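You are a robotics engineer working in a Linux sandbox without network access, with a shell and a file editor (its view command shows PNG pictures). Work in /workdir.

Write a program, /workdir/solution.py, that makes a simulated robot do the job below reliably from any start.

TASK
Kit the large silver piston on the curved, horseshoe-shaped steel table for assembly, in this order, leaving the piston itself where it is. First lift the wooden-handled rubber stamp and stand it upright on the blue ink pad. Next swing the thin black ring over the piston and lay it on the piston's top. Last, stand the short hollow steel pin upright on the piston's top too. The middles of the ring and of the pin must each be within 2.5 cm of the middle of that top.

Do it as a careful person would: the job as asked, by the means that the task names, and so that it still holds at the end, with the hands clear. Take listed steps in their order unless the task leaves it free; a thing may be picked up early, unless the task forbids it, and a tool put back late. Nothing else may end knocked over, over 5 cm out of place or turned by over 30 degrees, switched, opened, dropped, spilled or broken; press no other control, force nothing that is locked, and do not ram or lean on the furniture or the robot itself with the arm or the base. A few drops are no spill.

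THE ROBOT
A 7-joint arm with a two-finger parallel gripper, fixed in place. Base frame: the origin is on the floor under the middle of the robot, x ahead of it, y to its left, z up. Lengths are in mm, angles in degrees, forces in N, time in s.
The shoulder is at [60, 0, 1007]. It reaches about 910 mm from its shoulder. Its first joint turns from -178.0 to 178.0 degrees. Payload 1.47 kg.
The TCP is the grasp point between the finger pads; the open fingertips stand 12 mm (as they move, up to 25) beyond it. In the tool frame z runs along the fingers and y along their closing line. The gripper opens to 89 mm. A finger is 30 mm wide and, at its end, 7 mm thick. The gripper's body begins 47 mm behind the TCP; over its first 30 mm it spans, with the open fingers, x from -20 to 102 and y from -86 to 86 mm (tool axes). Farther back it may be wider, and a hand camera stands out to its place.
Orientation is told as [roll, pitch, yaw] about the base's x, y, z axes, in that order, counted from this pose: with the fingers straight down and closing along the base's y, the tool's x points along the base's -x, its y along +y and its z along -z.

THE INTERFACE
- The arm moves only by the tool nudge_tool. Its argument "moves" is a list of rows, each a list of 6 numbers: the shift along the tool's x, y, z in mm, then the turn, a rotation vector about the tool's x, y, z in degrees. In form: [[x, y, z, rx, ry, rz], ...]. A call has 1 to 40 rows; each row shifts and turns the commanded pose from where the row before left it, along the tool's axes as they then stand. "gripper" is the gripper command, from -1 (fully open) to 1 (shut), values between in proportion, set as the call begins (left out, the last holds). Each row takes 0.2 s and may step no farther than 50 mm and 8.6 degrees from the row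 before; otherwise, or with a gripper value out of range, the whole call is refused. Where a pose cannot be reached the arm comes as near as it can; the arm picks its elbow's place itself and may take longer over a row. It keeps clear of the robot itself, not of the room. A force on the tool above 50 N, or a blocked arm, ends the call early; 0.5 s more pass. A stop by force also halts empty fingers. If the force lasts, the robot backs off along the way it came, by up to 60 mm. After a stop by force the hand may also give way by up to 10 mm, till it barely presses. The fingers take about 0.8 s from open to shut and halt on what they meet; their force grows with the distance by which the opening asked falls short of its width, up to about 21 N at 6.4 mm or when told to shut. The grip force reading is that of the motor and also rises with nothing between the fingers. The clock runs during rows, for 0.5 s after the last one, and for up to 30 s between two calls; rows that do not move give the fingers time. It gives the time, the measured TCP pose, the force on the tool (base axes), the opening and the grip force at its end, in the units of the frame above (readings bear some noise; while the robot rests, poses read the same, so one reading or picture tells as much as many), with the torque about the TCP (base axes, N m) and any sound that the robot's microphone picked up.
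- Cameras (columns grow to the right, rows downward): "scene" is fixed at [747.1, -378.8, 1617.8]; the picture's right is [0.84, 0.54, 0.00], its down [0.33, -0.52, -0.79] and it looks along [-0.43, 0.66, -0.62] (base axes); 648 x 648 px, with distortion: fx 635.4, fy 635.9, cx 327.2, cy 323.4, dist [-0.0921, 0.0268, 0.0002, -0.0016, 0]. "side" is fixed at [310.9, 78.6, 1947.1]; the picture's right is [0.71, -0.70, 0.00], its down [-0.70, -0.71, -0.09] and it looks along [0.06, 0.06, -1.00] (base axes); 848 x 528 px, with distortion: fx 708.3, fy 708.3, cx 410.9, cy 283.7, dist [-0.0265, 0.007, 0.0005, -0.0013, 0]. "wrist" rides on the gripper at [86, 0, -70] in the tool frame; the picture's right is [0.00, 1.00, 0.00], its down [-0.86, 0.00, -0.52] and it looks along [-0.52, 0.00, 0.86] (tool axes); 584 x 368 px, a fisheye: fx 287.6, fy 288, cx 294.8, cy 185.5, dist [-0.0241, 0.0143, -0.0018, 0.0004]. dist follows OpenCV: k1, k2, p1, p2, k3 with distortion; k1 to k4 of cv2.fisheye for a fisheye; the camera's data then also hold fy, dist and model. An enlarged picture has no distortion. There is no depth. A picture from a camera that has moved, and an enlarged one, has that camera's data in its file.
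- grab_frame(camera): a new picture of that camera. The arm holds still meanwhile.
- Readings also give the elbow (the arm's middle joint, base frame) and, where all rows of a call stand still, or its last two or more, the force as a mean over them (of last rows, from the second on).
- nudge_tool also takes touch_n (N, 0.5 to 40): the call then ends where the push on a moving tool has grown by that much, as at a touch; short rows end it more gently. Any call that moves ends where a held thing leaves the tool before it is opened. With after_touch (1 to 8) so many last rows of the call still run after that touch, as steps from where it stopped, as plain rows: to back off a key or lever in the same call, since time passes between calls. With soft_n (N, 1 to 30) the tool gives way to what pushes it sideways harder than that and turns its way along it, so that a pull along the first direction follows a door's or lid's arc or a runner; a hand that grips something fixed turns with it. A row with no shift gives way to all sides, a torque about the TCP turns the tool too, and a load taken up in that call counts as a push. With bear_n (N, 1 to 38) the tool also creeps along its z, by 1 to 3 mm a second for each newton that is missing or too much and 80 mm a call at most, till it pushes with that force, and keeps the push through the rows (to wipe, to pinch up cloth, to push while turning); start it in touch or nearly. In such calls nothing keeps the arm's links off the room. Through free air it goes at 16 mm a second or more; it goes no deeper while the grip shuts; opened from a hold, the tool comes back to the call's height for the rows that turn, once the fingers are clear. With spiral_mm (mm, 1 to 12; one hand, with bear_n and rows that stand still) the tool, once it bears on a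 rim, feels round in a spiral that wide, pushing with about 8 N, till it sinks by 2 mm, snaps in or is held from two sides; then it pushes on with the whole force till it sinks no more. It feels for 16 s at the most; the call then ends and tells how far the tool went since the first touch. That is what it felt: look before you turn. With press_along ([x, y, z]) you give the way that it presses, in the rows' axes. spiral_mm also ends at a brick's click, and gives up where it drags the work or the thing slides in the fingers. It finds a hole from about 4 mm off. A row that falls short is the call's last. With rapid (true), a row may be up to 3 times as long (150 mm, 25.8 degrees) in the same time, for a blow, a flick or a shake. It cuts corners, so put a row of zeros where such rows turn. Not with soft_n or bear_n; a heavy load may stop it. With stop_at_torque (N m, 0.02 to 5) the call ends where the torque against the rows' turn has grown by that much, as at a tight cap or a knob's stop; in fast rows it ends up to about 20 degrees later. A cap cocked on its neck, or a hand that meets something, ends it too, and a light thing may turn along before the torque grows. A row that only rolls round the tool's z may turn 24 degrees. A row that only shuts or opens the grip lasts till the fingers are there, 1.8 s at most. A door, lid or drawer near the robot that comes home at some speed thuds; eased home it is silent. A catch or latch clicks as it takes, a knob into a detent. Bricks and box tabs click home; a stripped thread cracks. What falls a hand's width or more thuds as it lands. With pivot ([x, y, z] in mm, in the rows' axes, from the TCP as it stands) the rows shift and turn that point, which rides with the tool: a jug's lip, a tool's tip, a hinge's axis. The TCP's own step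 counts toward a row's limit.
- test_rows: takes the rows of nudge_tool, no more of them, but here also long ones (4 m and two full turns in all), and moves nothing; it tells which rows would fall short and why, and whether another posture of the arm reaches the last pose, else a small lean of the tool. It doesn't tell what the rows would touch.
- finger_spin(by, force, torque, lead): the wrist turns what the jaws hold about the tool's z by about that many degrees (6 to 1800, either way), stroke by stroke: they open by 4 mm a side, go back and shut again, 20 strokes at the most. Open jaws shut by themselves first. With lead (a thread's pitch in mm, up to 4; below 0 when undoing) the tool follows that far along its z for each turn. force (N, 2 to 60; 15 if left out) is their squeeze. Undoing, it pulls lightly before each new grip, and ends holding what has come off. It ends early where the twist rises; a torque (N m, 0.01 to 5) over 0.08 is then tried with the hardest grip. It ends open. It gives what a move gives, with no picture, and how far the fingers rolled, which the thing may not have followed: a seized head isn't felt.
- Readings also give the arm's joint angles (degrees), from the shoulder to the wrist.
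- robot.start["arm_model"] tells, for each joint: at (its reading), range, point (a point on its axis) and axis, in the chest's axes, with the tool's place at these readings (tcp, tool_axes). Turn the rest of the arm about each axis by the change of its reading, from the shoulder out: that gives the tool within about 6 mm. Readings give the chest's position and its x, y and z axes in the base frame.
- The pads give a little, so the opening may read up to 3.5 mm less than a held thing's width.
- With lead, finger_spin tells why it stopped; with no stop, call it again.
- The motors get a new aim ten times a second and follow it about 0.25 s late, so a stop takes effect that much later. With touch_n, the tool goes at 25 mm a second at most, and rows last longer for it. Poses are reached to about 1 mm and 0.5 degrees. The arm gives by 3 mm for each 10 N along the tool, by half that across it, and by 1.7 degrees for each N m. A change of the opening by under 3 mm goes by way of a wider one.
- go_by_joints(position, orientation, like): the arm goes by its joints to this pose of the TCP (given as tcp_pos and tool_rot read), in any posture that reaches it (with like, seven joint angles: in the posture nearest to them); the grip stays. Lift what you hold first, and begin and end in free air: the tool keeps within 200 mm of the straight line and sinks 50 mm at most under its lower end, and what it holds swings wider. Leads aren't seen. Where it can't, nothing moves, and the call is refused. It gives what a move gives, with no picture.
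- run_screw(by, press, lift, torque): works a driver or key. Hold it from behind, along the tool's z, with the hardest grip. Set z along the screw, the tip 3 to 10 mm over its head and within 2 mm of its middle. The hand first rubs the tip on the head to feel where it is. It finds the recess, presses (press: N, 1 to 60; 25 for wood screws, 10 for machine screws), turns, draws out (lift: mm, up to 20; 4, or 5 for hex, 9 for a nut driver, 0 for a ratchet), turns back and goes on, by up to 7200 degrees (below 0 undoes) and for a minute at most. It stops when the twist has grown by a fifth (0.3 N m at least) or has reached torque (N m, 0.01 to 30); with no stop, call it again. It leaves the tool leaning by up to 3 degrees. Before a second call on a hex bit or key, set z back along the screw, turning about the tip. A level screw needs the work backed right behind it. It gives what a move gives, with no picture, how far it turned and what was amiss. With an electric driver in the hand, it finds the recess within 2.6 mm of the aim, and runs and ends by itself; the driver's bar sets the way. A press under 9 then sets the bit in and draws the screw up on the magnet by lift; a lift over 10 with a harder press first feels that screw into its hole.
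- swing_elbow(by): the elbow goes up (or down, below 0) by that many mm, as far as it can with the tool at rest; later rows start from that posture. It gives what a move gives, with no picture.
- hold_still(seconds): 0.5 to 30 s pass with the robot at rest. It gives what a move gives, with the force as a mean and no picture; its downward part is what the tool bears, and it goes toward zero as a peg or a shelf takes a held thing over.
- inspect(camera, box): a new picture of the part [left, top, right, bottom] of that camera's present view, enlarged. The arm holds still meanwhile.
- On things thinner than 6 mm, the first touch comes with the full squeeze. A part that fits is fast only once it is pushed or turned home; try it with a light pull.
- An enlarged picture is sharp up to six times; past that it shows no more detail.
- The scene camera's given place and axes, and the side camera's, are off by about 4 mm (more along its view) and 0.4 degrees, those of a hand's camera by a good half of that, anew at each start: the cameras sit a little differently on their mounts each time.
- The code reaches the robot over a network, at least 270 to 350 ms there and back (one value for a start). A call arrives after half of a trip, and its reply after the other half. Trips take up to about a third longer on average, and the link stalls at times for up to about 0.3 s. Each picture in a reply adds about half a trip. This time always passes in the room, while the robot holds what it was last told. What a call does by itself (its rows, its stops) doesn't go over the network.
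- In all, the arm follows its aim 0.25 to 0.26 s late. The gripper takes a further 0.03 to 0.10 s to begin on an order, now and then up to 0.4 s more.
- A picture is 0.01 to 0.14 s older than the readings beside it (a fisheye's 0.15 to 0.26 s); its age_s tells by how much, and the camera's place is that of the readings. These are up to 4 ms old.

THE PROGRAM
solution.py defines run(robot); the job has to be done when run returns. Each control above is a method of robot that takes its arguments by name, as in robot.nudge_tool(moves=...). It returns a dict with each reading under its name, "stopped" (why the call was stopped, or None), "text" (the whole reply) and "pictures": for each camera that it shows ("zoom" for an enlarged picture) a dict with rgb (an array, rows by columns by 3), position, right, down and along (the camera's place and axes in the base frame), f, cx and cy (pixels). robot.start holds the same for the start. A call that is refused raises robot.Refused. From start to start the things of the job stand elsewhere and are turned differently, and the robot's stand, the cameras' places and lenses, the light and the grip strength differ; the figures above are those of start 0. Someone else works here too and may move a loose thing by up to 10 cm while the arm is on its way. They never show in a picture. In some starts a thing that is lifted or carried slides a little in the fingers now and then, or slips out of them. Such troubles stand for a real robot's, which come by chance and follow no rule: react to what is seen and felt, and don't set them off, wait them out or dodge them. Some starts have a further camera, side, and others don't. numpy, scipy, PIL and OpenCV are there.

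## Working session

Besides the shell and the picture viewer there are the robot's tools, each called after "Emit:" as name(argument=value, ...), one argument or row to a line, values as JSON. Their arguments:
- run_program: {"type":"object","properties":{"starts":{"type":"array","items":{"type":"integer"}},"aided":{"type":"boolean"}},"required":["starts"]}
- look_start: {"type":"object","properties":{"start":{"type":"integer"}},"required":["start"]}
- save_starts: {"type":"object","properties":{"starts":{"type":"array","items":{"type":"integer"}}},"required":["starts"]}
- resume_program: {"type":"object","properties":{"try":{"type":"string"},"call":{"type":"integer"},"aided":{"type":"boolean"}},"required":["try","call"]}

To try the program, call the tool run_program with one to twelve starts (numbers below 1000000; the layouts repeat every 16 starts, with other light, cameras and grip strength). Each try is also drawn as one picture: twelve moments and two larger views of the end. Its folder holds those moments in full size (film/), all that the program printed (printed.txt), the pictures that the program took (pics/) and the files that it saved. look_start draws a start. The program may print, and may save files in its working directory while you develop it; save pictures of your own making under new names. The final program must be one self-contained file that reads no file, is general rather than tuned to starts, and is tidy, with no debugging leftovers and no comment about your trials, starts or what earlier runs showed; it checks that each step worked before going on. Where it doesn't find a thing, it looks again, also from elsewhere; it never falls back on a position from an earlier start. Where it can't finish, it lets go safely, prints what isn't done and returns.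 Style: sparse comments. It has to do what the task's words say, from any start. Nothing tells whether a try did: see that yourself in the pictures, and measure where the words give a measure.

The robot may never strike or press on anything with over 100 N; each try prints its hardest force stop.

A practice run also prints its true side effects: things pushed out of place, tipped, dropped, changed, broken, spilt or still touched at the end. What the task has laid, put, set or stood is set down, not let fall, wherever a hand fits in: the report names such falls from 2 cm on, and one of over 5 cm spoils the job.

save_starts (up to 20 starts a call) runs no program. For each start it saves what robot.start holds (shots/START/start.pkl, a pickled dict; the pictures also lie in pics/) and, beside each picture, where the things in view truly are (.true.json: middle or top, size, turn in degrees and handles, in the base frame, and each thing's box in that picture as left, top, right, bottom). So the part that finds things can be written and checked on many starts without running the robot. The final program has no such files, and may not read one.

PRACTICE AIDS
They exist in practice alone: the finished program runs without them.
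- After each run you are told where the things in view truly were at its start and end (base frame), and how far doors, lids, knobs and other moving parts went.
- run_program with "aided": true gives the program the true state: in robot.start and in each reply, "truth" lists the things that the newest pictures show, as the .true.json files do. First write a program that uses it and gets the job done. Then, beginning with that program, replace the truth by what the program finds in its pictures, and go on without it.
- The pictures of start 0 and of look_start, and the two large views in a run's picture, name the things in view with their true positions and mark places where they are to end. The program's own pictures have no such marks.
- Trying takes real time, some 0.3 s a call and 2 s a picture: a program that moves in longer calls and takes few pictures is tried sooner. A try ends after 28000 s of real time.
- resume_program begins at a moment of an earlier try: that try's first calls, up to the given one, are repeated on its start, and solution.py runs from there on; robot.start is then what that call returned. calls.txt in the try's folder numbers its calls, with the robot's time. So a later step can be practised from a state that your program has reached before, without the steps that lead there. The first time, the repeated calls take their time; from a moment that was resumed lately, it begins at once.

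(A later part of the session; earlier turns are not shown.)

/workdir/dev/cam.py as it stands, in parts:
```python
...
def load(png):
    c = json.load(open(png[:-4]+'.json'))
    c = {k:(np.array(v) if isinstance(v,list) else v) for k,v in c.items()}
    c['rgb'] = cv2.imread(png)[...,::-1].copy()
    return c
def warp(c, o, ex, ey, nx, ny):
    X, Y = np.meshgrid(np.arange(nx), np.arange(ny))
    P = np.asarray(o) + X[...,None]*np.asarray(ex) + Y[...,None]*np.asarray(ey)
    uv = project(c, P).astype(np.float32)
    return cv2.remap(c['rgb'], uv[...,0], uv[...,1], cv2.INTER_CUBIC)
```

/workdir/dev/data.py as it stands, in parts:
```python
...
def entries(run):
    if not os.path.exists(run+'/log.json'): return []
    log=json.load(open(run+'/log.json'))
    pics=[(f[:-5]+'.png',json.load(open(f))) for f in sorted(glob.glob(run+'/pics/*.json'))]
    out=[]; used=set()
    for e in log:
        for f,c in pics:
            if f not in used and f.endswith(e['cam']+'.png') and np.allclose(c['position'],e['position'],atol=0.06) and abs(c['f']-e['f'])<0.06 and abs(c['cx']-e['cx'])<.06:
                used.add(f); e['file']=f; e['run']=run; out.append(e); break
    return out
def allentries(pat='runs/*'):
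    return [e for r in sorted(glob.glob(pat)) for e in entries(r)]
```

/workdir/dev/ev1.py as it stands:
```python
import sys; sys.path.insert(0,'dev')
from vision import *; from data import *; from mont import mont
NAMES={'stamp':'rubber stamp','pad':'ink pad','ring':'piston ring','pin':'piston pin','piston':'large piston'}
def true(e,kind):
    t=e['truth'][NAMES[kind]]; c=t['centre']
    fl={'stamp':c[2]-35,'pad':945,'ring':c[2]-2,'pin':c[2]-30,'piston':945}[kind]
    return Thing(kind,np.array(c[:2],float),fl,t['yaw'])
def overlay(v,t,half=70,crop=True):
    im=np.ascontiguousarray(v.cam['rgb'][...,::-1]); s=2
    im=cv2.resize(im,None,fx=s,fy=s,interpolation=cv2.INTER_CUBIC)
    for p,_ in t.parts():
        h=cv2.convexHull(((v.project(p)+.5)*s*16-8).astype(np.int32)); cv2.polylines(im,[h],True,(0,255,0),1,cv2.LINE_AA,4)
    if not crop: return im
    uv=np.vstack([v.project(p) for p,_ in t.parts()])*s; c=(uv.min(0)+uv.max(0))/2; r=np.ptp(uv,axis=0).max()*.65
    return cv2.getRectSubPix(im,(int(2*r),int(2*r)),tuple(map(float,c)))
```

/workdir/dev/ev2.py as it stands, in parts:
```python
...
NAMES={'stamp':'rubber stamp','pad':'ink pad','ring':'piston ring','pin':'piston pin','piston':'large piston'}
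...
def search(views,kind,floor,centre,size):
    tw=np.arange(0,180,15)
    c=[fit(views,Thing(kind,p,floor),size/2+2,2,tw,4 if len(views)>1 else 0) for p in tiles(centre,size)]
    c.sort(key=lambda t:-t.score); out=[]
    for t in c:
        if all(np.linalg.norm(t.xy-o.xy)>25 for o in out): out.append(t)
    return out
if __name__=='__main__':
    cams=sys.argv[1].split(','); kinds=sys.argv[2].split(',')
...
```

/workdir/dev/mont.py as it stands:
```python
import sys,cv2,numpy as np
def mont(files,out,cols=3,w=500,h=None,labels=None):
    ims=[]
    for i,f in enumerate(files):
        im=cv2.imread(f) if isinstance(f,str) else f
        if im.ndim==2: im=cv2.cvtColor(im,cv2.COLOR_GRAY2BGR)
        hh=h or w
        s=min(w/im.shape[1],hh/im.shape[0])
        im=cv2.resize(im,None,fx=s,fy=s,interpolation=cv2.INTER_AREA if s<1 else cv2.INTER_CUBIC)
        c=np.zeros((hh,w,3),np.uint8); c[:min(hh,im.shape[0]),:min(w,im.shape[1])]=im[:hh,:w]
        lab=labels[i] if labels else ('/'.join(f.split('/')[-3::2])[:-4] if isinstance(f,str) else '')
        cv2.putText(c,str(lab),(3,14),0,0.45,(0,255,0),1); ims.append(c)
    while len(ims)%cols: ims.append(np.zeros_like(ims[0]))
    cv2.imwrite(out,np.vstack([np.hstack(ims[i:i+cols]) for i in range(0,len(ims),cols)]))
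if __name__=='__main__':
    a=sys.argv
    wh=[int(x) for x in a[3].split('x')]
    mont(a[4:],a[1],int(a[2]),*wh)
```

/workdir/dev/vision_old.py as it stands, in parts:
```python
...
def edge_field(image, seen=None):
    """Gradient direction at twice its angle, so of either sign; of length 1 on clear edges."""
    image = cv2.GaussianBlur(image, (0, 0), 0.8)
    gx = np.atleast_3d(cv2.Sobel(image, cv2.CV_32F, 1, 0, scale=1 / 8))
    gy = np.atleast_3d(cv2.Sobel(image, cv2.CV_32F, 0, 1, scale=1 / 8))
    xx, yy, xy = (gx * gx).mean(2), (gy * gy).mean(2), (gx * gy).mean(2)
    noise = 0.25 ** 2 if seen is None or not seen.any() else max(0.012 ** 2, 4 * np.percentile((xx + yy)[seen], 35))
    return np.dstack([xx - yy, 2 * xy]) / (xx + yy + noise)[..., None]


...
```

View /workdir/view/t.png

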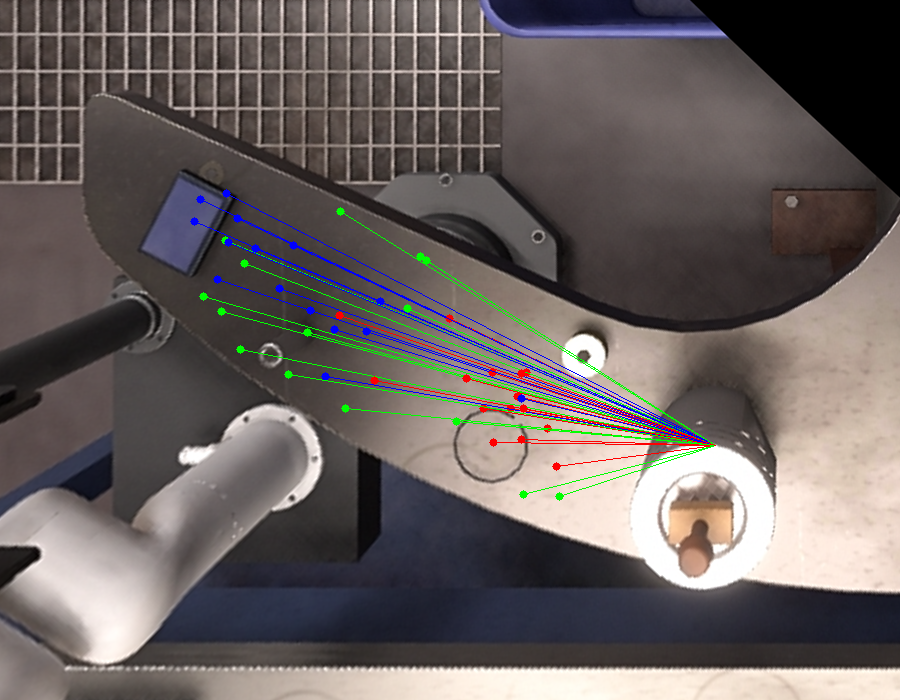

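```bash
cd /workdir; cat > dev/vision.py <<'E'
from dataclasses import dataclass, replace
from itertools import product

import cv2
import numpy as np
from scipy.spatial.transform import Rotation


# ---------------------------------------------------------------- shapes

def turn(axis, degrees):
    return Rotation.from_euler(axis, degrees, degrees=True).as_matrix()


def lathe(*profile):
    a = np.linspace(0, 2 * np.pi, 40, endpoint=False)
    return np.vstack([np.c_[r * np.cos(a), r * np.sin(a), np.full(len(a), z)] for r, z in profile])


def block(length, width, *heights):
    return np.array(list(product((-length / 2, length / 2), (-width / 2, width / 2), heights)))


# Convex parts from the foot up, each with or without the thing's tint.
PARTS = {
    'piston': [(lathe((61.3, 125)), 0), (lathe((37.8, 125)), 0)],
    'pad': [(block(89, 59, 1, 12), 0), (block(79, 49, 13), 1)],
    'ring': [(lathe((36.5, 2)), 1), (lathe((33, 2)), 0)],
    'pin': [(lathe((10.3, 0), (10.3, 60)), 0), (lathe((10.3, 60)), 0), (lathe((6.6, 60)), 0)],
    'bolt': [(lathe((20, 0), (20, 16)), 0), (lathe((20, 16)), 0), (lathe((6, 16)), 0)],
    'stamp': [(block(53, 29, 4, 20), 1), (block(52, 28, 20), 1), (lathe((7, 20), (7.5, 44)), 1),
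              (lathe((9, 44), (14.3, 52), (14.3, 56), (12.5, 66), (9, 70)), 1)],
}
TINT = {'pad': 'blue', 'ring': 'dark', 'stamp': 'wood'}
# Ways to rest: the turn from upright, the place of a mark on the thing's axis, its height and the period of the yaw.
RESTS = {
    'piston': {'up': (np.eye(3), 125, 125, 0)},
    'pad': {'up': (np.eye(3), 13, 13, 180)},
    'ring': {'up': (np.eye(3), 2, 2, 0)},
    'bolt': {'up': (np.eye(3), 16, 16, 0)},
    'pin': {'up': (np.eye(3), 60, 60, 0), 'side': (turn('y', 90), 30, 11, 180)},
    'stamp': {'up': (np.eye(3), 56, 56, 180), 'side': (turn('zy', [90, 91]), 56, 14.5, 360),
              'end': (turn('y', 104), 56, 14.5, 360)},
}


@dataclass
class Thing:
    kind: str
    xy: np.ndarray
    floor: float
    yaw: float = 0.0
    rest: str = 'up'
    score: float = 0.0

    @property
    def mark(self):
        return np.array([*self.xy, self.floor + RESTS[self.kind][self.rest][2]])

    @property
    def axes(self):
        return turn('z', self.yaw) @ RESTS[self.kind][self.rest][0]

    def at(self, points):
        return (np.asarray(points) - [0, 0, RESTS[self.kind][self.rest][1]]) @ self.axes.T + self.mark

    def parts(self):
        parts = PARTS[self.kind]
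        if self.rest != 'up':
            parts = [(points, tint) for points, tint in parts if np.ptp(points[:, 2]) > 0]
        return [(self.at(points), tint) for points, tint in parts]


# ---------------------------------------------------------------- vision

class View:
    def __init__(self, picture):
        self.cam = picture
        self.eye = np.asarray(picture['position'], float)
        self.axes = np.array([picture['right'], picture['down'], picture['along']], float)
        self.log = np.log(np.asarray(picture['rgb'], np.float32) + 10)
        grey = self.log.mean(2)
        self.valid = np.ones(grey.shape, np.uint8)
        warmth = self.log[..., 0] - self.log[..., 2]
        self.cast = float(np.median(warmth[grey >= min(np.log(30), np.median(grey))]))
        self.blurred = {0: self.log}

    def project(self, points):
        cam = self.cam
        x, y, z = np.moveaxis((np.asarray(points) - self.eye) @ self.axes.T, -1, 0)
        k = cam.get('dist', np.zeros(5))
        r = np.hypot(x, y) + 1e-9
        if cam.get('model') == 'fisheye':
            angle = np.arctan2(r, z)
            scale = angle * np.polyval([*k[::-1], 1], angle * angle) / r
            a, b = x * scale, y * scale
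        else:
            depth = np.maximum(z, r / 2)
            x, y = x / depth, y / depth
            r2 = x * x + y * y
            scale = np.polyval([k[4], k[1], k[0], 1], r2)
            a = x * scale + 2 * k[2] * x * y + k[3] * (r2 + 2 * x * x)
            b = y * scale + 2 * k[3] * x * y + k[2] * (r2 + 2 * y * y)
        return np.stack([cam['cx'] + cam['f'] * a, cam['cy'] + cam.get('fy', cam['f']) * b], -1)

    def hide(self, solids):
        for points in solids:
            outline = cv2.convexHull(np.clip(self.project(points), -5000, 5000).astype(np.int32))
            cv2.fillConvexPoly(self.valid, outline, 0)

    def plan(self, centre, n, step, tint):
        """Edge directions, tint, edge strength and visibility on a level square, n steps round centre."""
        grid = np.arange(-n, n + 1) * step
        x, y = np.meshgrid(grid + centre[0], grid + centre[1])
        uv = self.project(np.dstack([x, y, np.full_like(x, centre[2])])).astype(np.float32)
        seen = cv2.erode(cv2.remap(self.valid, uv, None, cv2.INTER_NEAREST), np.ones((5, 5), np.uint8)) > 0
        if not seen.any():
            return None
        pixels = int(step * self.cam['f'] / np.linalg.norm(self.eye - centre) + 0.3)
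        pixels *= pixels > 1
        if pixels not in self.blurred:
            self.blurred[pixels] = cv2.GaussianBlur(self.log, (0, 0), 0.4 * pixels)
        image = cv2.remap(self.blurred[pixels], uv, None, cv2.INTER_CUBIC, borderMode=cv2.BORDER_REPLICATE)
        if tint == 'dark':
            grey = image.mean(2)
            closed = cv2.morphologyEx(grey, cv2.MORPH_CLOSE, np.ones((2 * int(4.5 / step) + 1,) * 2, np.uint8))
            colour = (closed - grey - 0.05) / 0.25
        else:
            colour = ((image[..., 0] - image[..., 2] - self.cast) * (1 if tint == 'wood' else -1) - 0.15) / 0.25
        edges = edge_field(image, seen)
        plan = np.dstack([edges, np.clip(colour, 0, 1), np.linalg.norm(edges, axis=2), seen])
        return (plan * seen[..., None]).astype(np.float32)


PCT, MUL, CALM = 25, 6, 0.6

def edge_field(image, seen=None):
    """Gradient direction at twice its angle, so of either sign; of length 1 on clear edges."""
    image = cv2.GaussianBlur(image, (0, 0), 0.8)
    gx = np.atleast_3d(cv2.Sobel(image, cv2.CV_32F, 1, 0, scale=1 / 8))
    gy = np.atleast_3d(cv2.Sobel(image, cv2.CV_32F, 0, 1, scale=1 / 8))
    xx, yy, xy = (gx * gx).mean(2), (gy * gy).mean(2), (gx * gy).mean(2)
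    noise = 0.25 ** 2 if seen is None else max(0.012 ** 2, MUL * np.percentile((xx + yy)[seen], PCT))
    return np.dstack([xx - yy, 2 * xy]) / (xx + yy + noise)[..., None]


def sketch(thing, eye, step):
    """The template of a thing as seen from eye, on the level plane through its mark."""
    mark, shapes = thing.mark, []
    for points, tint in thing.parts():
        points = eye + (points - eye) * (eye[2] - mark[2]) / np.maximum(eye[2] - points[:, 2:], 5)
        shapes.append(((points[:, :2] - mark[:2]) / step, tint))
    near, far = int(2 + 3 / step), int(3 + 10 / step)
    n = int(max(np.abs(points).max() for points, _ in shapes)) + far + 2
    fine = 3
    image = np.zeros((fine * (2 * n + 1),) * 2, np.float32)
    colour = np.zeros_like(image)
    for level, (points, tint) in enumerate(shapes):
        outline = cv2.convexHull(np.round(((points + n) * fine + 1) * 16).astype(np.int32))
        cv2.fillConvexPoly(image, outline, level + 1, shift=4)
        cv2.fillConvexPoly(colour, outline, tint, shift=4)
    image, colour = (cv2.resize(a, (2 * n + 1,) * 2, interpolation=cv2.INTER_AREA) for a in (image, colour))
    edges = edge_field(image)
    weight = np.linalg.norm(edges, axis=2)
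    edges, weight = edges / weight.sum(), weight / weight.sum()
    away = cv2.distanceTransform(((colour if thing.kind == 'ring' else image) == 0).astype(np.uint8), cv2.DIST_L2, 3)
    halo = (away > near) & (away <= far)
    halo = halo / halo.sum()
    shape = 1
    if colour.any():
        colour, shape = 0.4 * (colour / colour.sum() - halo), 0.6
    return np.dstack([shape * edges, colour, -CALM * shape * halo, weight]).astype(np.float32)


def respond(plan, template):
    match, sight = (cv2.matchTemplate(plan[..., c].copy(), template[..., c].copy(), cv2.TM_CCORR) for c in (slice(4), 4))
    return match / np.maximum(sight, 0.6)


def fit(views, thing, reach=8, step=0.6, twist=(0,)):
    """The best match of the thing's outline in the views, within reach of where it is thought to be."""
    turned = [replace(thing, yaw=thing.yaw + d) for d in (twist if RESTS[thing.kind][thing.rest][3] else (0,))]
    m = int(reach / step)
    total = np.zeros((len(turned), 2 * m + 1, 2 * m + 1), np.float32)
    for view in views:
        if np.linalg.norm(view.eye - thing.mark) > 3 * (view.eye[2] - thing.mark[2]):
            continue
        templates = [sketch(t, view.eye, step) for t in turned]
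        n = max(len(t) for t in templates) // 2
        plan = view.plan(thing.mark, m + n, step, TINT.get(thing.kind))
        if plan is None:
            continue
        for k, template in enumerate(templates):
            cut = n - len(template) // 2
            scores = respond(plan[cut:len(plan) - cut, cut:len(plan) - cut], template)
            if len(views) > 1:
                scores = cv2.dilate(scores, np.ones((5, 5), np.uint8))
            total[k] += np.maximum(scores, 0) ** 2
    k, row, col = np.unravel_index(total.argmax(), total.shape)
    return replace(turned[k], xy=thing.xy + (np.array([col, row]) - m) * step, score=float(np.sqrt(total[k, row, col])))

OPEN = 88.9

def tip(width):
    """How far the fingertips stand beyond the grasp point."""
    return np.sqrt(55 ** 2 - (35.5 - (OPEN - width) / 2) ** 2) - 30


def hand(width):
    """Boxes (low and high corner) round the fingers, then round the body and camera, in tool axes."""
    a, t = width / 2, tip(width)
    finger = np.array([[[-15, a, t - 14], [15, a + 8, t]], [[-15, a, t - 40], [15, a + 18, t - 14]],
                       [[-18, a - 8, -80], [18, a + 43, t - 40]]])
    body = [[[-22, -50, -150], [110, 50, -47]], [[-65, -50, -280], [50, 50, -82]]]
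    return np.concatenate([finger, np.sort(finger * [1, -1, 1], axis=1), body])


def corners(box):
    return np.array(list(product(*np.transpose(box))))
E
sed -i 's/,tw,4 if len(views)>1 else 0)/,tw)/' dev/ev2.py
cat > dev/ev3.py <<'E'
import sys,time; sys.path.insert(0,'dev')
from ev1 import *; import cam, collections, pickle
def view(e):
    v=View(cam.load(e['file']))
    if e['cam'] in('wrist','zoom'):
        R=np.array(e['R']); v.hide(corners(b+[[-2],[2]])@R.T+e['tcp'] for b in hand(e['w'])[:6])
    return v
def good(e): return not e['run'].endswith(('start1','start11'))
if __name__=='__main__':
    E=[e for e in allentries('runs/005*') if good(e)]
    res=collections.defaultdict(list)
    for e in E:
        tag,_,name=e['tag'].partition(' ')
        if tag in('start','lost','held'): continue
        v=view(e); kind={b:a for a,b in NAMES.items()}[name]
        kinds=[kind] if tag not in('carry','low') else ['pad' if kind=='stamp' else 'piston']
        if tag=='placed': kinds+=['pad' if kind=='stamp' else 'piston']
        for k in kinds:
            t=true(e,k)
            if e['truth'][NAMES[k]]['tilt']>10: continue
            v=view(e)
            if k!=kind and kind!='ring': v.hide(p for p,_ in true(e,kind).parts())
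            f=fit([v],t,10,0.6,(-4,0,4))
            d=np.array(e['R']).T@np.r_[f.xy-t.xy,0]
            v.hide([lathe((14 if k in('pin','stamp') else 45,0),(14,70 if k in('pin','stamp') else 0))+[*t.xy,t.floor+(125 if k=='piston' else 0)]]+[p for p,_ in t.parts()])
            o=fit([v],t,120,1.5,np.arange(0,180,15))
            res[tag,kind,k,e['cam']].append((f.score,o.score,d[0],d[1],e['file']))
    for key in sorted(res):
        a=np.array([r[:4] for r in res[key]])
        print(f'{str(key):48s} n{len(a):2d} true {a[:,0].min():.2f} {np.median(a[:,0]):.2f}  false {np.median(a[:,1]):.2f} {a[:,1].max():.2f}  dx {a[:,2].mean():4.1f}±{a[:,2].std():.1f} dy {a[:,3].mean():4.1f}±{a[:,3].std():.1f}', res[key][a[:,0].argmin()][4][9:].replace('/pics',''), res[key][a[:,1].argmax()][4][9:].replace('/pics',''))
E
export OMP_NUM_THREADS=1; (timeout 550 python3 dev/ev2.py scene ring 0 36 > view/a.txt &  timeout 550 python3 dev/ev3.py > view/b.txt; wait); cut -c1-42 view/a.txt | paste - - -; cat view/b.txt
```

```text
 0 | ring #0 0.70 e 4 vs 0.12 [ 209 -223] 	 1 | ring #0 0.71 e 4 vs 0.25 [ 441 -341] 	 2 | ring #0 0.73 e 9 vs 0.15 [325 269] 0.
 3 | ring #0 0.71 e 6 vs 0.29 [ 503 -319] 	 4 | ring #0 0.62 e 3 vs 0.25 [ 617 -309] 	 5 | ring #0 0.63 e 3 vs 0.23 [ 653 -263] 
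 6 | ring #0 0.71 e 8 vs 0.19 [  69 -209] 	 7 | ring #0 0.68 e 5 vs 0.25 [ 441 -325] 	 8 | ring #0 0.68 e 2 vs 0.22 [ 623 -331] 
 9 | ring #0 0.60 e 2 vs 0.24 [ 849 -319] 	10 | ring #0 0.65 e 7 vs 0.22 [ -73 -207] 	11 | ring #0 0.70 e 6 vs 0.21 [ 455 -335] 
12 | ring #0 0.70 e 7 vs 0.18 [265 257] 0.	13 | ring #0 0.66 e 8 vs 0.27 [ 505 -319] 	14 | ring #0 0.73 e 6 vs 0.23 [-331 -579] 
15 | ring #0 0.66 e 4 vs 0.27 [ 451 -347] 	16 | ring #0 0.65 e 1 vs 0.20 [ 497 -555] 	17 | ring #0 0.46 e 2 vs 0.35 [ 677 -317] 
18 | ring #0 0.68 e13 vs 0.23 [ 521 -329] 	19 | ring #0 0.68 e 9 vs 0.26 [ 487 -305] 	20 | ring #0 0.61 e 5 vs 0.26 [ 499 -321] 
21 | ring #0 0.70 e 6 vs 0.19 [191 351] 0.	22 | ring #0 0.58 e 2 vs 0.25 [ 677 -315] 	23 | ring #0 0.58 e 4 vs 0.31 [ 675 -311] 
24 | ring #0 0.66 e 1 vs 0.26 [ 631 -349] 	25 | ring #0 0.63 e 7 vs 0.24 [ 615 -335] 	26 | ring #0 0.57 e 4 vs 0.30 [623  55] 0.
27 | ring #0 0.53 e 7 vs 0.26 [ 569 -319] 	28 | ring #0 0.58 e 1 vs 0.26 [ 611 -313] 	29 | ring #0 0.48 e 8 vs 0.28 [ 497 -343] 
30 | ring #0 0.70 e15 vs 0.27 [-355 -473] 	31 | ring #0 0.69 e 3 vs 0.16 [ 129 -183] 	32 | ring #0 0.57 e11 vs 0.25 [ 567 -345] 
33 | ring #0 0.70 e 4 vs 0.25 [ 563 -323] 	34 | ring #0 0.70 e10 vs 0.14 [573 831] 0.	35 | ring #0 0.62 e 7 vs 0.21 [ 643 -275] 
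('at', 'pin', 'pin', 'wrist')                    n11 true 0.25 0.33  false 0.21 0.32  dx  1.9±2.2 dy  0.3±1.5 start6/112_wrist.png start9/115_wrist.png
('at', 'ring', 'ring', 'wrist')                  n12 true 0.37 0.49  false 0.15 0.20  dx  2.3±2.8 dy  0.5±1.7 start7/057_wrist.png start5/057_wrist.png
('at', 'stamp', 'stamp', 'wrist')                n10 true 0.37 0.57  false 0.17 0.21  dx -0.2±1.9 dy  0.4±1.5 start7/025_wrist.png start5/025_wrist.png
('carry', 'pin', 'piston', 'wrist')              n11 true 0.00 0.59  false 0.04 0.10  dx -0.4±4.4 dy  0.8±2.0 start6/094_wrist.png start6/094_wrist.png
('carry', 'ring', 'piston', 'wrist')             n12 true 0.00 0.36  false 0.05 0.13  dx -0.5±4.5 dy  0.4±2.1 start2/063_wrist.png start3/065_wrist.png
('carry', 'stamp', 'pad', 'wrist')               n10 true 0.64 0.71  false 0.21 0.41  dx  1.2±1.4 dy -0.1±2.0 start7/034_wrist.png start2/033_wrist.png
('hover', 'pin', 'pin', 'wrist')                 n11 true 0.52 0.60  false 0.22 0.37  dx  1.4±1.5 dy  0.1±1.7 start9/110_wrist.png start14/082_wrist.png
('hover', 'pin', 'pin', 'zoom')                  n11 true 0.48 0.58  false 0.08 0.50  dx  1.0±1.4 dy  0.4±1.8 start6/083_zoom.png start2/107_zoom.png
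('hover', 'ring', 'ring', 'wrist')               n12 true 0.48 0.65  false 0.10 0.14  dx  1.8±1.8 dy  0.8±1.9 start4/051_wrist.png start5/051_wrist.png
('hover', 'ring', 'ring', 'zoom')                n12 true 0.70 0.76  false 0.11 0.17  dx  1.9±1.8 dy  1.1±1.9 start7/052_zoom.png start2/076_zoom.png
('hover', 'stamp', 'stamp', 'wrist')             n10 true 0.64 0.69  false 0.17 0.18  dx  0.8±1.4 dy  0.0±1.7 start7/019_wrist.png start4/019_wrist.png
('hover', 'stamp', 'stamp', 'zoom')              n10 true 0.65 0.69  false 0.17 0.21  dx  0.5±1.4 dy  0.5±1.7 start7/020_zoom.png start8/020_zoom.png
('low', 'pin', 'piston', 'wrist')                n 9 true 0.30 0.55  false 0.04 0.09  dx  0.7±1.7 dy  0.4±1.9 start5/099_wrist.png start10/094_wrist.png
('low', 'ring', 'piston', 'wrist')               n 9 true 0.17 0.29  false 0.13 0.15  dx  1.0±2.5 dy  2.0±2.2 start7/067_wrist.png start3/068_wrist.png
('low', 'stamp', 'pad', 'wrist')                 n10 true 0.41 0.48  false 0.15 0.28  dx  2.3±1.9 dy  0.3±1.8 start10/036_wrist.png start2/036_wrist.png
('near', 'pin', 'pin', 'wrist')                  n11 true 0.43 0.52  false 0.21 0.27  dx  1.4±1.7 dy  0.3±1.5 start14/085_wrist.png start5/085_wrist.png
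('near', 'ring', 'ring', 'wrist')                n12 true 0.46 0.60  false 0.11 0.17  dx  2.4±2.0 dy  0.6±1.7 start7/054_wrist.png start6/054_wrist.png
('near', 'stamp', 'stamp', 'wrist')              n10 true 0.56 0.66  false 0.16 0.19  dx  0.4±1.4 dy  0.3±1.6 start7/022_wrist.png start6/022_wrist.png
('placed', 'pin', 'pin', 'wrist')                n 9 true 0.12 0.30  false 0.34 0.39  dx  0.5±1.4 dy  0.1±1.8 start14/106_wrist.png start8/106_wrist.png
('placed', 'pin', 'pin', 'zoom')                 n 9 true 0.23 0.30  false 0.43 0.51  dx  0.0±1.4 dy  0.3±1.8 start9/134_zoom.png start4/107_zoom.png
('placed', 'pin', 'piston', 'wrist')             n 9 true 0.46 0.72  false 0.00 0.03  dx  1.0±1.6 dy  0.1±1.9 start5/106_wrist.png start3/106_wrist.png
('placed', 'pin', 'piston', 'zoom')              n 9 true 0.46 0.68  false 0.14 0.15  dx  0.5±1.6 dy  0.5±2.1 start5/107_zoom.png start14/107_zoom.png
('placed', 'ring', 'piston', 'wrist')            n 9 true 0.33 0.61  false 0.01 0.04  dx  1.0±1.7 dy  0.4±1.8 start5/075_wrist.png start14/075_wrist.png
('placed', 'ring', 'piston', 'zoom')             n 9 true 0.38 0.55  false 0.11 0.14  dx  0.6±1.6 dy  1.3±1.6 start5/076_zoom.png start2/101_zoom.png
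('placed', 'ring', 'ring', 'wrist')              n 9 true 0.66 0.73  false 0.15 0.22  dx  1.9±2.1 dy  0.4±2.0 start4/076_wrist.png start7/075_wrist.png
('placed', 'ring', 'ring', 'zoom')               n 9 true 0.70 0.75  false 0.17 0.25  dx  1.8±2.2 dy  0.7±1.8 start9/105_zoom.png start7/076_zoom.png
('placed', 'stamp', 'pad', 'wrist')              n10 true 0.47 0.55  false 0.30 0.41  dx  1.7±1.5 dy -0.1±1.9 start4/043_wrist.png start2/043_wrist.png
('placed', 'stamp', 'pad', 'zoom')               n10 true 0.52 0.57  false 0.18 0.36  dx  1.4±1.5 dy  0.3±1.9 start4/045_zoom.png start9/046_zoom.png
('placed', 'stamp', 'stamp', 'wrist')            n10 true 0.64 0.69  false 0.19 0.28  dx  1.1±1.3 dy -0.1±1.7 start7/044_wrist.png start14/043_wrist.png
('placed', 'stamp', 'stamp', 'zoom')             n10 true 0.64 0.69  false 0.17 0.30  dx  1.0±1.3 dy  0.3±1.6 start6/045_zoom.png start14/045_zoom.png
('survey', 'pad', 'pad', 'wrist')                n10 true 0.76 0.79  false 0.17 0.21  dx  1.5±1.7 dy -0.2±2.0 start3/002_wrist.png start10/002_wrist.png
('survey', 'pad', 'pad', 'zoom')                 n10 true 0.78 0.83  false 0.19 0.30  dx  1.1±1.7 dy  0.4±2.0 start7/003_zoom.png start9/004_zoom.png
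('survey', 'pin', 'pin', 'wrist')                n10 true 0.60 0.63  false 0.14 0.48  dx  1.0±1.5 dy  0.1±1.9 start5/006_wrist.png start14/006_wrist.png
('survey', 'pin', 'pin', 'zoom')                 n10 true 0.59 0.62  false 0.27 0.59  dx  0.6±1.7 dy  0.6±1.9 start9/007_zoom.png start14/007_zoom.png
('survey', 'piston', 'piston', 'wrist')          n10 true 0.49 0.73  false 0.00 0.02  dx  0.7±1.7 dy  0.2±1.9 start5/013_wrist.png start7/013_wrist.png
('survey', 'piston', 'piston', 'zoom')           n10 true 0.49 0.72  false 0.12 0.14  dx  0.3±1.6 dy  0.7±1.8 start5/014_zoom.png start4/014_zoom.png
('survey', 'ring', 'ring', 'wrist')              n10 true 0.55 0.65  false 0.09 0.13  dx  1.6±1.9 dy -0.2±1.8 start5/009_wrist.png start7/009_wrist.png
('survey', 'ring', 'ring', 'zoom')               n10 true 0.71 0.75  false 0.13 0.28  dx  1.3±2.0 dy  0.4±1.8 start5/010_zoom.png start2/010_zoom.png
```

```bash
cd /workdir; python3 dev/mont.py view/t.png 4 400x330 runs/005_start14/pics/00{6_wrist,7_zoom}.png runs/005_start14/pics/082_wrist.png runs/005_start2/pics/107_zoom.png runs/005_start14/pics/106_wrist.png runs/005_start9/pics/134_zoom.png runs/005_start4/pics/107_zoom.png runs/005_start6/pics/112_wrist.png runs/005_start9/pics/115_wrist.png runs/005_start2/pics/063_wrist.png runs/005_start7/pics/067_wrist.png runs/005_start5/pics/099_wrist.png
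```

```text
(no output)
```

View /workdir/view/t.png

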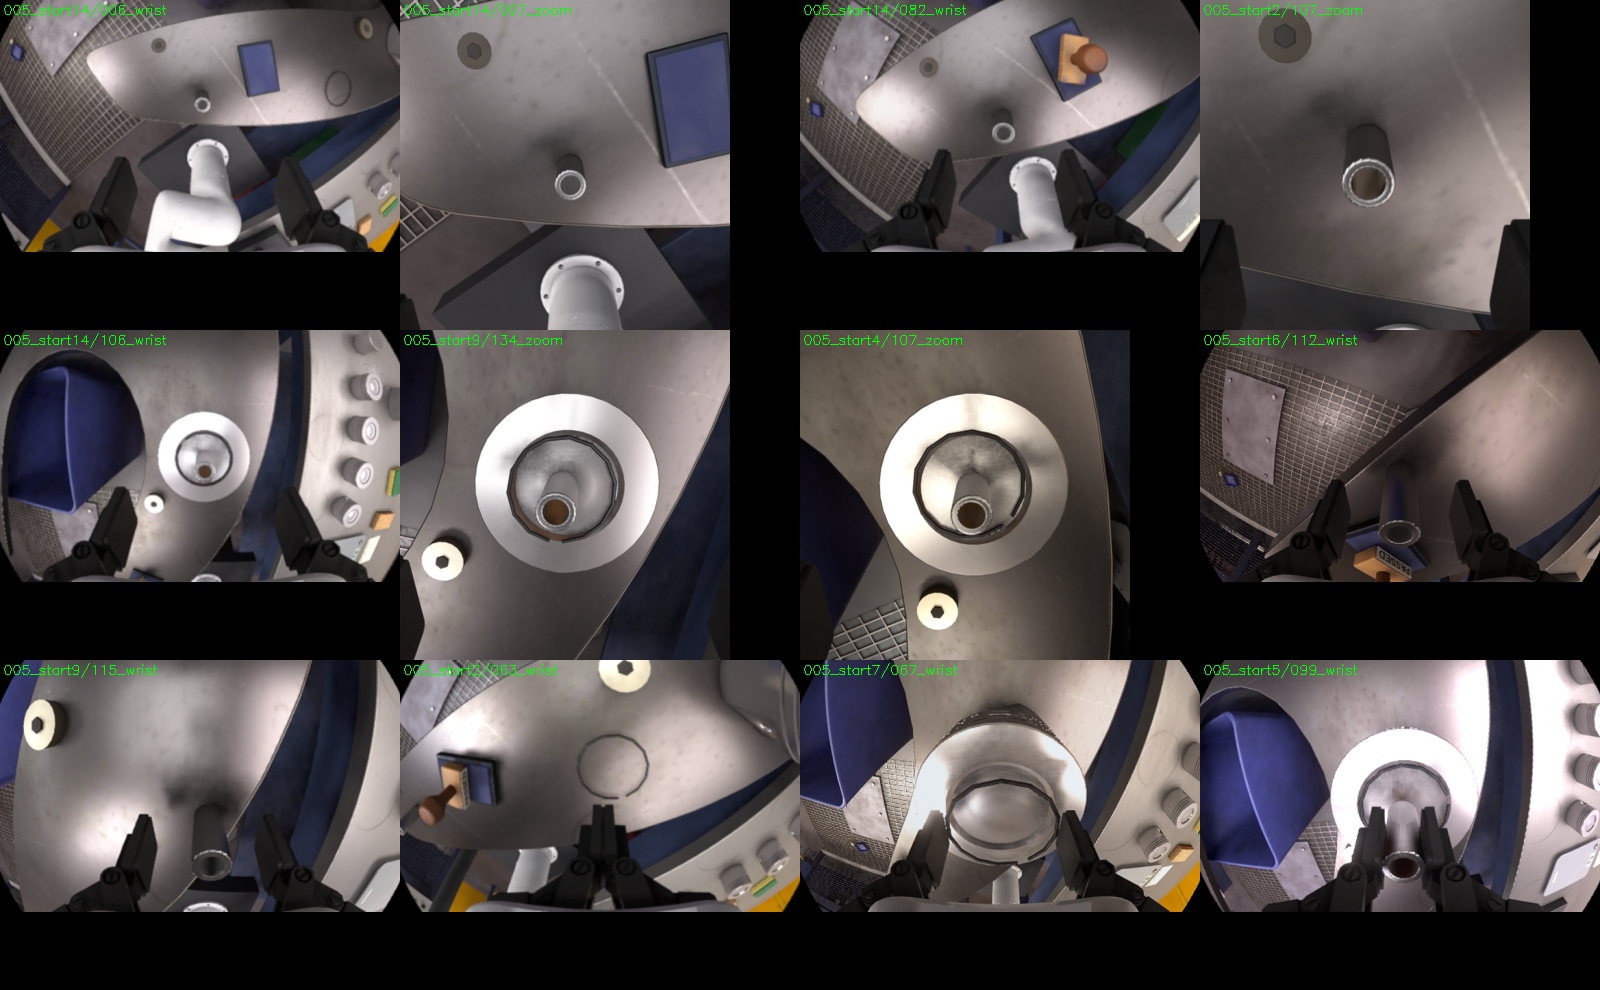

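```bash
cd /workdir; python3 - <<'E'
import re
s=open('dev/vision.py').read()
s=s.replace("(lathe((10.3, 60)), 0), (lathe((6.6, 60)), 0)]","(lathe((10.3, 60)), 1), (lathe((6.6, 60)), 0)]")
s=s.replace("TINT = {'pad': 'blue', 'ring': 'dark', 'stamp': 'wood'}","TINT = {'pad': 'blue', 'ring': 'dark', 'pin': 'light', 'stamp': 'wood'}")
s=s.replace("""        if tint == 'dark':
            grey = image.mean(2)
            closed = cv2.morphologyEx(grey, cv2.MORPH_CLOSE, np.ones((2 * int(4.5 / step) + 1,) * 2, np.uint8))
            colour = (closed - grey - 0.05) / 0.25
""","""        if tint in ('dark', 'light'):
            kernel = np.ones((2 * int(4.5 / step) + 1,) * 2, np.uint8)
            line = cv2.morphologyEx(image.mean(2), cv2.MORPH_BLACKHAT if tint == 'dark' else cv2.MORPH_TOPHAT, kernel)
            colour = (line - 0.05) / 0.25
""")
s=s.replace("def sketch(thing, eye, step):","def sketch(thing, eye, step, alone):")
s=s.replace("halo = halo / halo.sum()","halo = alone * halo / halo.sum()")
s=s.replace("sketch(t, view.eye, step)","sketch(t, view.eye, step, reach > 15)")
open('dev/vision.py','w').write(s)
E
cat > dev/ev4.py <<'E'
from ev3 import *
E=[e for e in allentries('runs/005*') if good(e)]
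res=collections.defaultdict(list)
for e in E:
    tag=e['tag']; P=np.array(e['truth']['large piston']['centre'][:2],float)
    def loc(kind,floor,xy=P): res[tag,'absent '+kind,e['cam']].append(fit([view(e)],Thing(kind,xy,floor),12,.6,np.arange(0,180,15)).score)
    if tag=='placed piston ring': loc('pin',1068); loc('stamp',1068)
    if tag in('survey large piston','hover rubber stamp'): loc('ring',1068); loc('pin',1068)
    if tag=='survey ink pad': loc('stamp',958,np.array(e['truth']['ink pad']['centre'][:2],float))
    if tag in('hover piston ring','near piston ring','at piston ring'):
        c=np.array(e['truth']['piston ring']['centre'][:2],float); loc('pin',945,c); loc('piston',945,c)
    if tag in('hover piston pin','near piston pin','at piston pin'):
        c=np.array(e['truth']['piston pin']['centre'][:2],float); loc('ring',945,c); 
        for d in([30,0],[0,30],[-30,0],[0,-30]): loc('pin',945,c+d)
for k in sorted(res): print(k,np.round([np.median(res[k]),max(res[k])],2))
E
export OMP_NUM_THREADS=1; ( (timeout 550 python3 dev/ev2.py scene pin 0 36 > view/a.txt; cd dev; cd ..; PYTHONPATH=dev python3 dev/ev4.py > view/c.txt) &  timeout 550 python3 dev/ev3.py > view/b.txt; wait); cut -c1-42 view/a.txt | paste - - -; cut -c1-105 view/b.txt; cat view/c.txt
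```

```text
 0 | pin #0 0.62 e 2 vs 0.26 [115 -93] 0.7	 1 | pin #0 0.43 e 2 vs 0.26 [235 707] 0.9	 2 | pin #0 0.75 e12 vs 0.28 [339  89] 0.6
 3 | pin #0 0.56 e 4 vs 0.27 [267 707] 0.5	 4 | pin #0 0.70 e 4 vs 0.27 [201 209] 0.6	 5 | pin #0 0.45 e 4 vs 0.20 [137  43] 0.6
 6 | pin #0 0.56 e12 vs 0.20 [69 63] 0.5s	 7 | pin #0 0.66 e 5 vs 0.21 [217  91] 0.6	 8 | pin #0 0.61 e 1 vs 0.23 [159 397] 0.7
 9 | pin #0 0.58 e 2 vs 0.25 [543 435] 0.6	10 | pin #0 0.44 e 4 vs 0.19 [143  27] 0.6	11 | pin #0 0.56 e 7 vs 0.41 [ 93 401] 0.7
12 | pin #0 0.52 e 8 vs 0.30 [139  47] 0.6	13 | pin #0 0.57 e 9 vs 0.26 [405 185] 0.7	14 | pin #0 0.50 e 5 vs 0.23 [ 393 -125] 0
15 | pin #0 0.71 e 4 vs 0.35 [159 589] 0.9	16 | pin #0 0.62 e 2 vs 0.24 [559 101] 0.7	17 | pin #0 0.66 e 6 vs 0.23 [ 301 -397] 0
18 | pin #0 0.65 e10 vs 0.27 [ 39 345] 0.5	19 | pin #0 0.49 e11 vs 0.29 [203 -37] 0.7	20 | pin #0 0.70 e 4 vs 0.25 [  85 -275] 0
21 | pin #0 0.67 e 9 vs 0.27 [ 349 -165] 0	22 | pin #0 0.40 e 1 vs 0.20 [167 617] 0.6	23 | pin #0 0.60 e 4 vs 0.26 [517 421] 0.6
24 | pin #0 0.62 e 2 vs 0.32 [ 561 -665] 0	25 | pin #0 0.57 e 5 vs 0.25 [ 353 -383] 0	26 | pin #0 0.54 e 5 vs 0.23 [ 339 -391] 0
27 | pin #0 0.37 e 9 vs 0.27 [  31 -275] 0	28 | pin #0 0.55 e 2 vs 0.25 [ 345 -387] 0	29 | pin #0 0.74 e 7 vs 0.28 [493 575] 0.8
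30 | pin #0 0.62 e13 vs 0.25 [ 307 -137] 0	31 | pin #0 0.58 e 4 vs 0.21 [167 607] 0.5	32 | pin #0 0.54 e 8 vs 0.26 [ 643 -557] 0
33 | pin #0 0.58 e 2 vs 0.20 [-73 157] 0.6	34 | pin #0 0.74 e11 vs 0.29 [199   3] 0.6	35 | pin #0 0.59 e 6 vs 0.26 [133  39] 0.6
('at', 'pin', 'pin', 'wrist')                    n11 true 0.62 0.67  false 0.31 0.61  dx  1.7±2.4 dy  0.4
('at', 'ring', 'ring', 'wrist')                  n12 true 0.56 0.63  false 0.15 0.20  dx  2.2±2.7 dy  0.7
('at', 'stamp', 'stamp', 'wrist')                n10 true 0.58 0.74  false 0.17 0.21  dx -0.3±1.9 dy  0.4
('carry', 'pin', 'piston', 'wrist')              n11 true 0.00 0.87  false 0.04 0.10  dx -0.3±4.4 dy  0.8
('carry', 'ring', 'piston', 'wrist')             n12 true 0.00 0.66  false 0.05 0.13  dx -0.7±4.5 dy  0.3
('carry', 'stamp', 'pad', 'wrist')               n10 true 0.77 0.83  false 0.21 0.41  dx  1.2±1.5 dy -0.1
('hover', 'pin', 'pin', 'wrist')                 n11 true 0.82 0.86  false 0.20 0.31  dx  1.3±1.6 dy  0.1
('hover', 'pin', 'pin', 'zoom')                  n11 true 0.78 0.84  false 0.22 0.31  dx  0.9±1.5 dy  0.5
('hover', 'ring', 'ring', 'wrist')               n12 true 0.59 0.75  false 0.10 0.14  dx  1.8±1.8 dy  0.8
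('hover', 'ring', 'ring', 'zoom')                n12 true 0.80 0.86  false 0.11 0.17  dx  1.9±1.8 dy  1.1
('hover', 'stamp', 'stamp', 'wrist')             n10 true 0.82 0.88  false 0.17 0.18  dx  0.7±1.4 dy -0.1
('hover', 'stamp', 'stamp', 'zoom')              n10 true 0.84 0.89  false 0.17 0.21  dx  0.5±1.4 dy  0.5
('low', 'pin', 'piston', 'wrist')                n 9 true 0.61 0.85  false 0.04 0.09  dx  0.7±1.7 dy  0.4
('low', 'ring', 'piston', 'wrist')               n 9 true 0.41 0.57  false 0.13 0.15  dx  1.4±2.1 dy  1.7
('low', 'stamp', 'pad', 'wrist')                 n10 true 0.53 0.61  false 0.15 0.28  dx  2.2±1.8 dy  0.4
('near', 'pin', 'pin', 'wrist')                  n11 true 0.77 0.81  false 0.19 0.53  dx  1.3±1.7 dy  0.3
('near', 'ring', 'ring', 'wrist')                n12 true 0.58 0.73  false 0.11 0.17  dx  2.4±2.0 dy  0.6
('near', 'stamp', 'stamp', 'wrist')              n10 true 0.73 0.85  false 0.16 0.19  dx  0.5±1.4 dy  0.3
('placed', 'pin', 'pin', 'wrist')                n 9 true 0.48 0.67  false 0.40 0.57  dx  1.1±1.5 dy  0.3
('placed', 'pin', 'pin', 'zoom')                 n 9 true 0.63 0.69  false 0.62 0.67  dx  0.3±1.5 dy  0.4
('placed', 'pin', 'piston', 'wrist')             n 9 true 0.64 0.89  false 0.00 0.03  dx  1.0±1.6 dy  0.1
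('placed', 'pin', 'piston', 'zoom')              n 9 true 0.65 0.84  false 0.14 0.15  dx  0.5±1.7 dy  0.5
('placed', 'ring', 'piston', 'wrist')            n 9 true 0.55 0.83  false 0.01 0.04  dx  0.9±1.6 dy  0.4
('placed', 'ring', 'piston', 'zoom')             n 9 true 0.60 0.77  false 0.11 0.14  dx  0.6±1.6 dy  1.3
('placed', 'ring', 'ring', 'wrist')              n 9 true 0.78 0.85  false 0.15 0.22  dx  1.6±2.2 dy  0.1
('placed', 'ring', 'ring', 'zoom')               n 9 true 0.85 0.90  false 0.17 0.25  dx  1.5±2.1 dy  0.8
('placed', 'stamp', 'pad', 'wrist')              n10 true 0.60 0.68  false 0.30 0.41  dx  1.6±1.5 dy -0.1
('placed', 'stamp', 'pad', 'zoom')               n10 true 0.65 0.71  false 0.18 0.36  dx  1.3±1.6 dy  0.4
('placed', 'stamp', 'stamp', 'wrist')            n10 true 0.83 0.88  false 0.19 0.28  dx  1.0±1.3 dy -0.1
('placed', 'stamp', 'stamp', 'zoom')             n10 true 0.86 0.89  false 0.17 0.30  dx  0.9±1.3 dy  0.3
('survey', 'pad', 'pad', 'wrist')                n10 true 0.87 0.91  false 0.17 0.21  dx  1.5±1.7 dy -0.1
('survey', 'pad', 'pad', 'zoom')                 n10 true 0.88 0.95  false 0.19 0.30  dx  1.0±1.6 dy  0.4
('survey', 'pin', 'pin', 'wrist')                n10 true 0.87 0.90  false 0.15 0.26  dx  1.0±1.6 dy  0.0
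('survey', 'pin', 'pin', 'zoom')                 n10 true 0.87 0.88  false 0.21 0.35  dx  0.6±1.7 dy  0.6
('survey', 'piston', 'piston', 'wrist')          n10 true 0.64 0.87  false 0.00 0.02  dx  0.7±1.6 dy  0.1
('survey', 'piston', 'piston', 'zoom')           n10 true 0.64 0.86  false 0.12 0.14  dx  0.3±1.6 dy  0.7
('survey', 'ring', 'ring', 'wrist')              n10 true 0.63 0.73  false 0.09 0.13  dx  1.6±1.9 dy -0.2
('survey', 'ring', 'ring', 'zoom')               n10 true 0.78 0.81  false 0.13 0.28  dx  1.3±2.0 dy  0.4Traceback (most recent call last):
  File "/workdir/dev/ev4.py", line 1, in <module>
    from ev3 import *
  File "/workdir/dev/ev3.py", line 2, in <module>
    from ev1 import *; import cam, collections, pickle
    ^^^^^^^^^^^^^^^^^
  File "/workdir/dev/ev1.py", line 2, in <module>
    from vision import *; from data import *; from mont import mont
    ^^^^^^^^^^^^^^^^^^^^
  File "/workdir/dev/vision.py", line 4, in <module>
    import cv2
ModuleNotFoundError: No module named 'cv2'
```

```bash
cd /workdir; export OMP_NUM_THREADS=1; python3 dev/ev4.py
```

```text
('at piston pin', 'absent pin', 'wrist') [0.23 0.45]
('at piston pin', 'absent ring', 'wrist') [0.15 0.22]
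('at piston ring', 'absent pin', 'wrist') [0. 0.]
('at piston ring', 'absent piston', 'wrist') [0. 0.]
('hover piston pin', 'absent pin', 'wrist') [0.15 0.39]
('hover piston pin', 'absent pin', 'zoom') [0.15 0.43]
('hover piston pin', 'absent ring', 'wrist') [0.15 0.23]
('hover piston pin', 'absent ring', 'zoom') [0.15 0.24]
('hover piston ring', 'absent pin', 'wrist') [0.1  0.17]
('hover piston ring', 'absent pin', 'zoom') [0.12 0.18]
('hover piston ring', 'absent piston', 'wrist') [0.07 0.16]
('hover piston ring', 'absent piston', 'zoom') [0.03 0.04]
('hover rubber stamp', 'absent pin', 'wrist') [0.31 0.35]
('hover rubber stamp', 'absent pin', 'zoom') [0.33 0.35]
('hover rubber stamp', 'absent ring', 'wrist') [0.58 0.63]
('hover rubber stamp', 'absent ring', 'zoom') [0.63 0.69]
('near piston pin', 'absent pin', 'wrist') [0.17 0.38]
('near piston pin', 'absent ring', 'wrist') [0.17 0.2 ]
('near piston ring', 'absent pin', 'wrist') [0.11 0.28]
('near piston ring', 'absent piston', 'wrist') [0. 0.]
('placed piston ring', 'absent pin', 'wrist') [0.17 0.22]
('placed piston ring', 'absent pin', 'zoom') [0.18 0.24]
('placed piston ring', 'absent stamp', 'wrist') [0.22 0.25]
('placed piston ring', 'absent stamp', 'zoom') [0.24 0.26]
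('survey ink pad', 'absent stamp', 'wrist') [0.19 0.23]
('survey ink pad', 'absent stamp', 'zoom') [0.2  0.24]
('survey large piston', 'absent pin', 'wrist') [0.37 0.43]
('survey large piston', 'absent pin', 'zoom') [0.37 0.42]
('survey large piston', 'absent ring', 'wrist') [0.66 0.81]
('survey large piston', 'absent ring', 'zoom') [0.7  0.79]
```

```bash
cd /workdir; cat > dev/t2.py <<'E'
import sys; sys.path.insert(0,'dev')
from ev3 import *
E=[e for e in allentries('runs/005*') if good(e)]
ims=[];labs=[]
for tag,c in (('placed piston ring','zoom'),('survey large piston','zoom'),('held rubber stamp','wrist')):
    for e in [e for e in E if e['tag']==tag and e['cam']==c][:7]:
        P=e['truth']['large piston']['centre']; cm=cam.load(e['file'])
        ims.append(cam.warp(cm,[P[0]-70,P[1]+70,1070],[.5,0,0],[0,-.5,0],280,280)[...,::-1].copy()); labs.append(e['file'][9:].replace('/pics',''))
mont(ims,'view/t.png',7,230,230,labs)
E
python3 dev/t2.py
```

```text
(no output)
```

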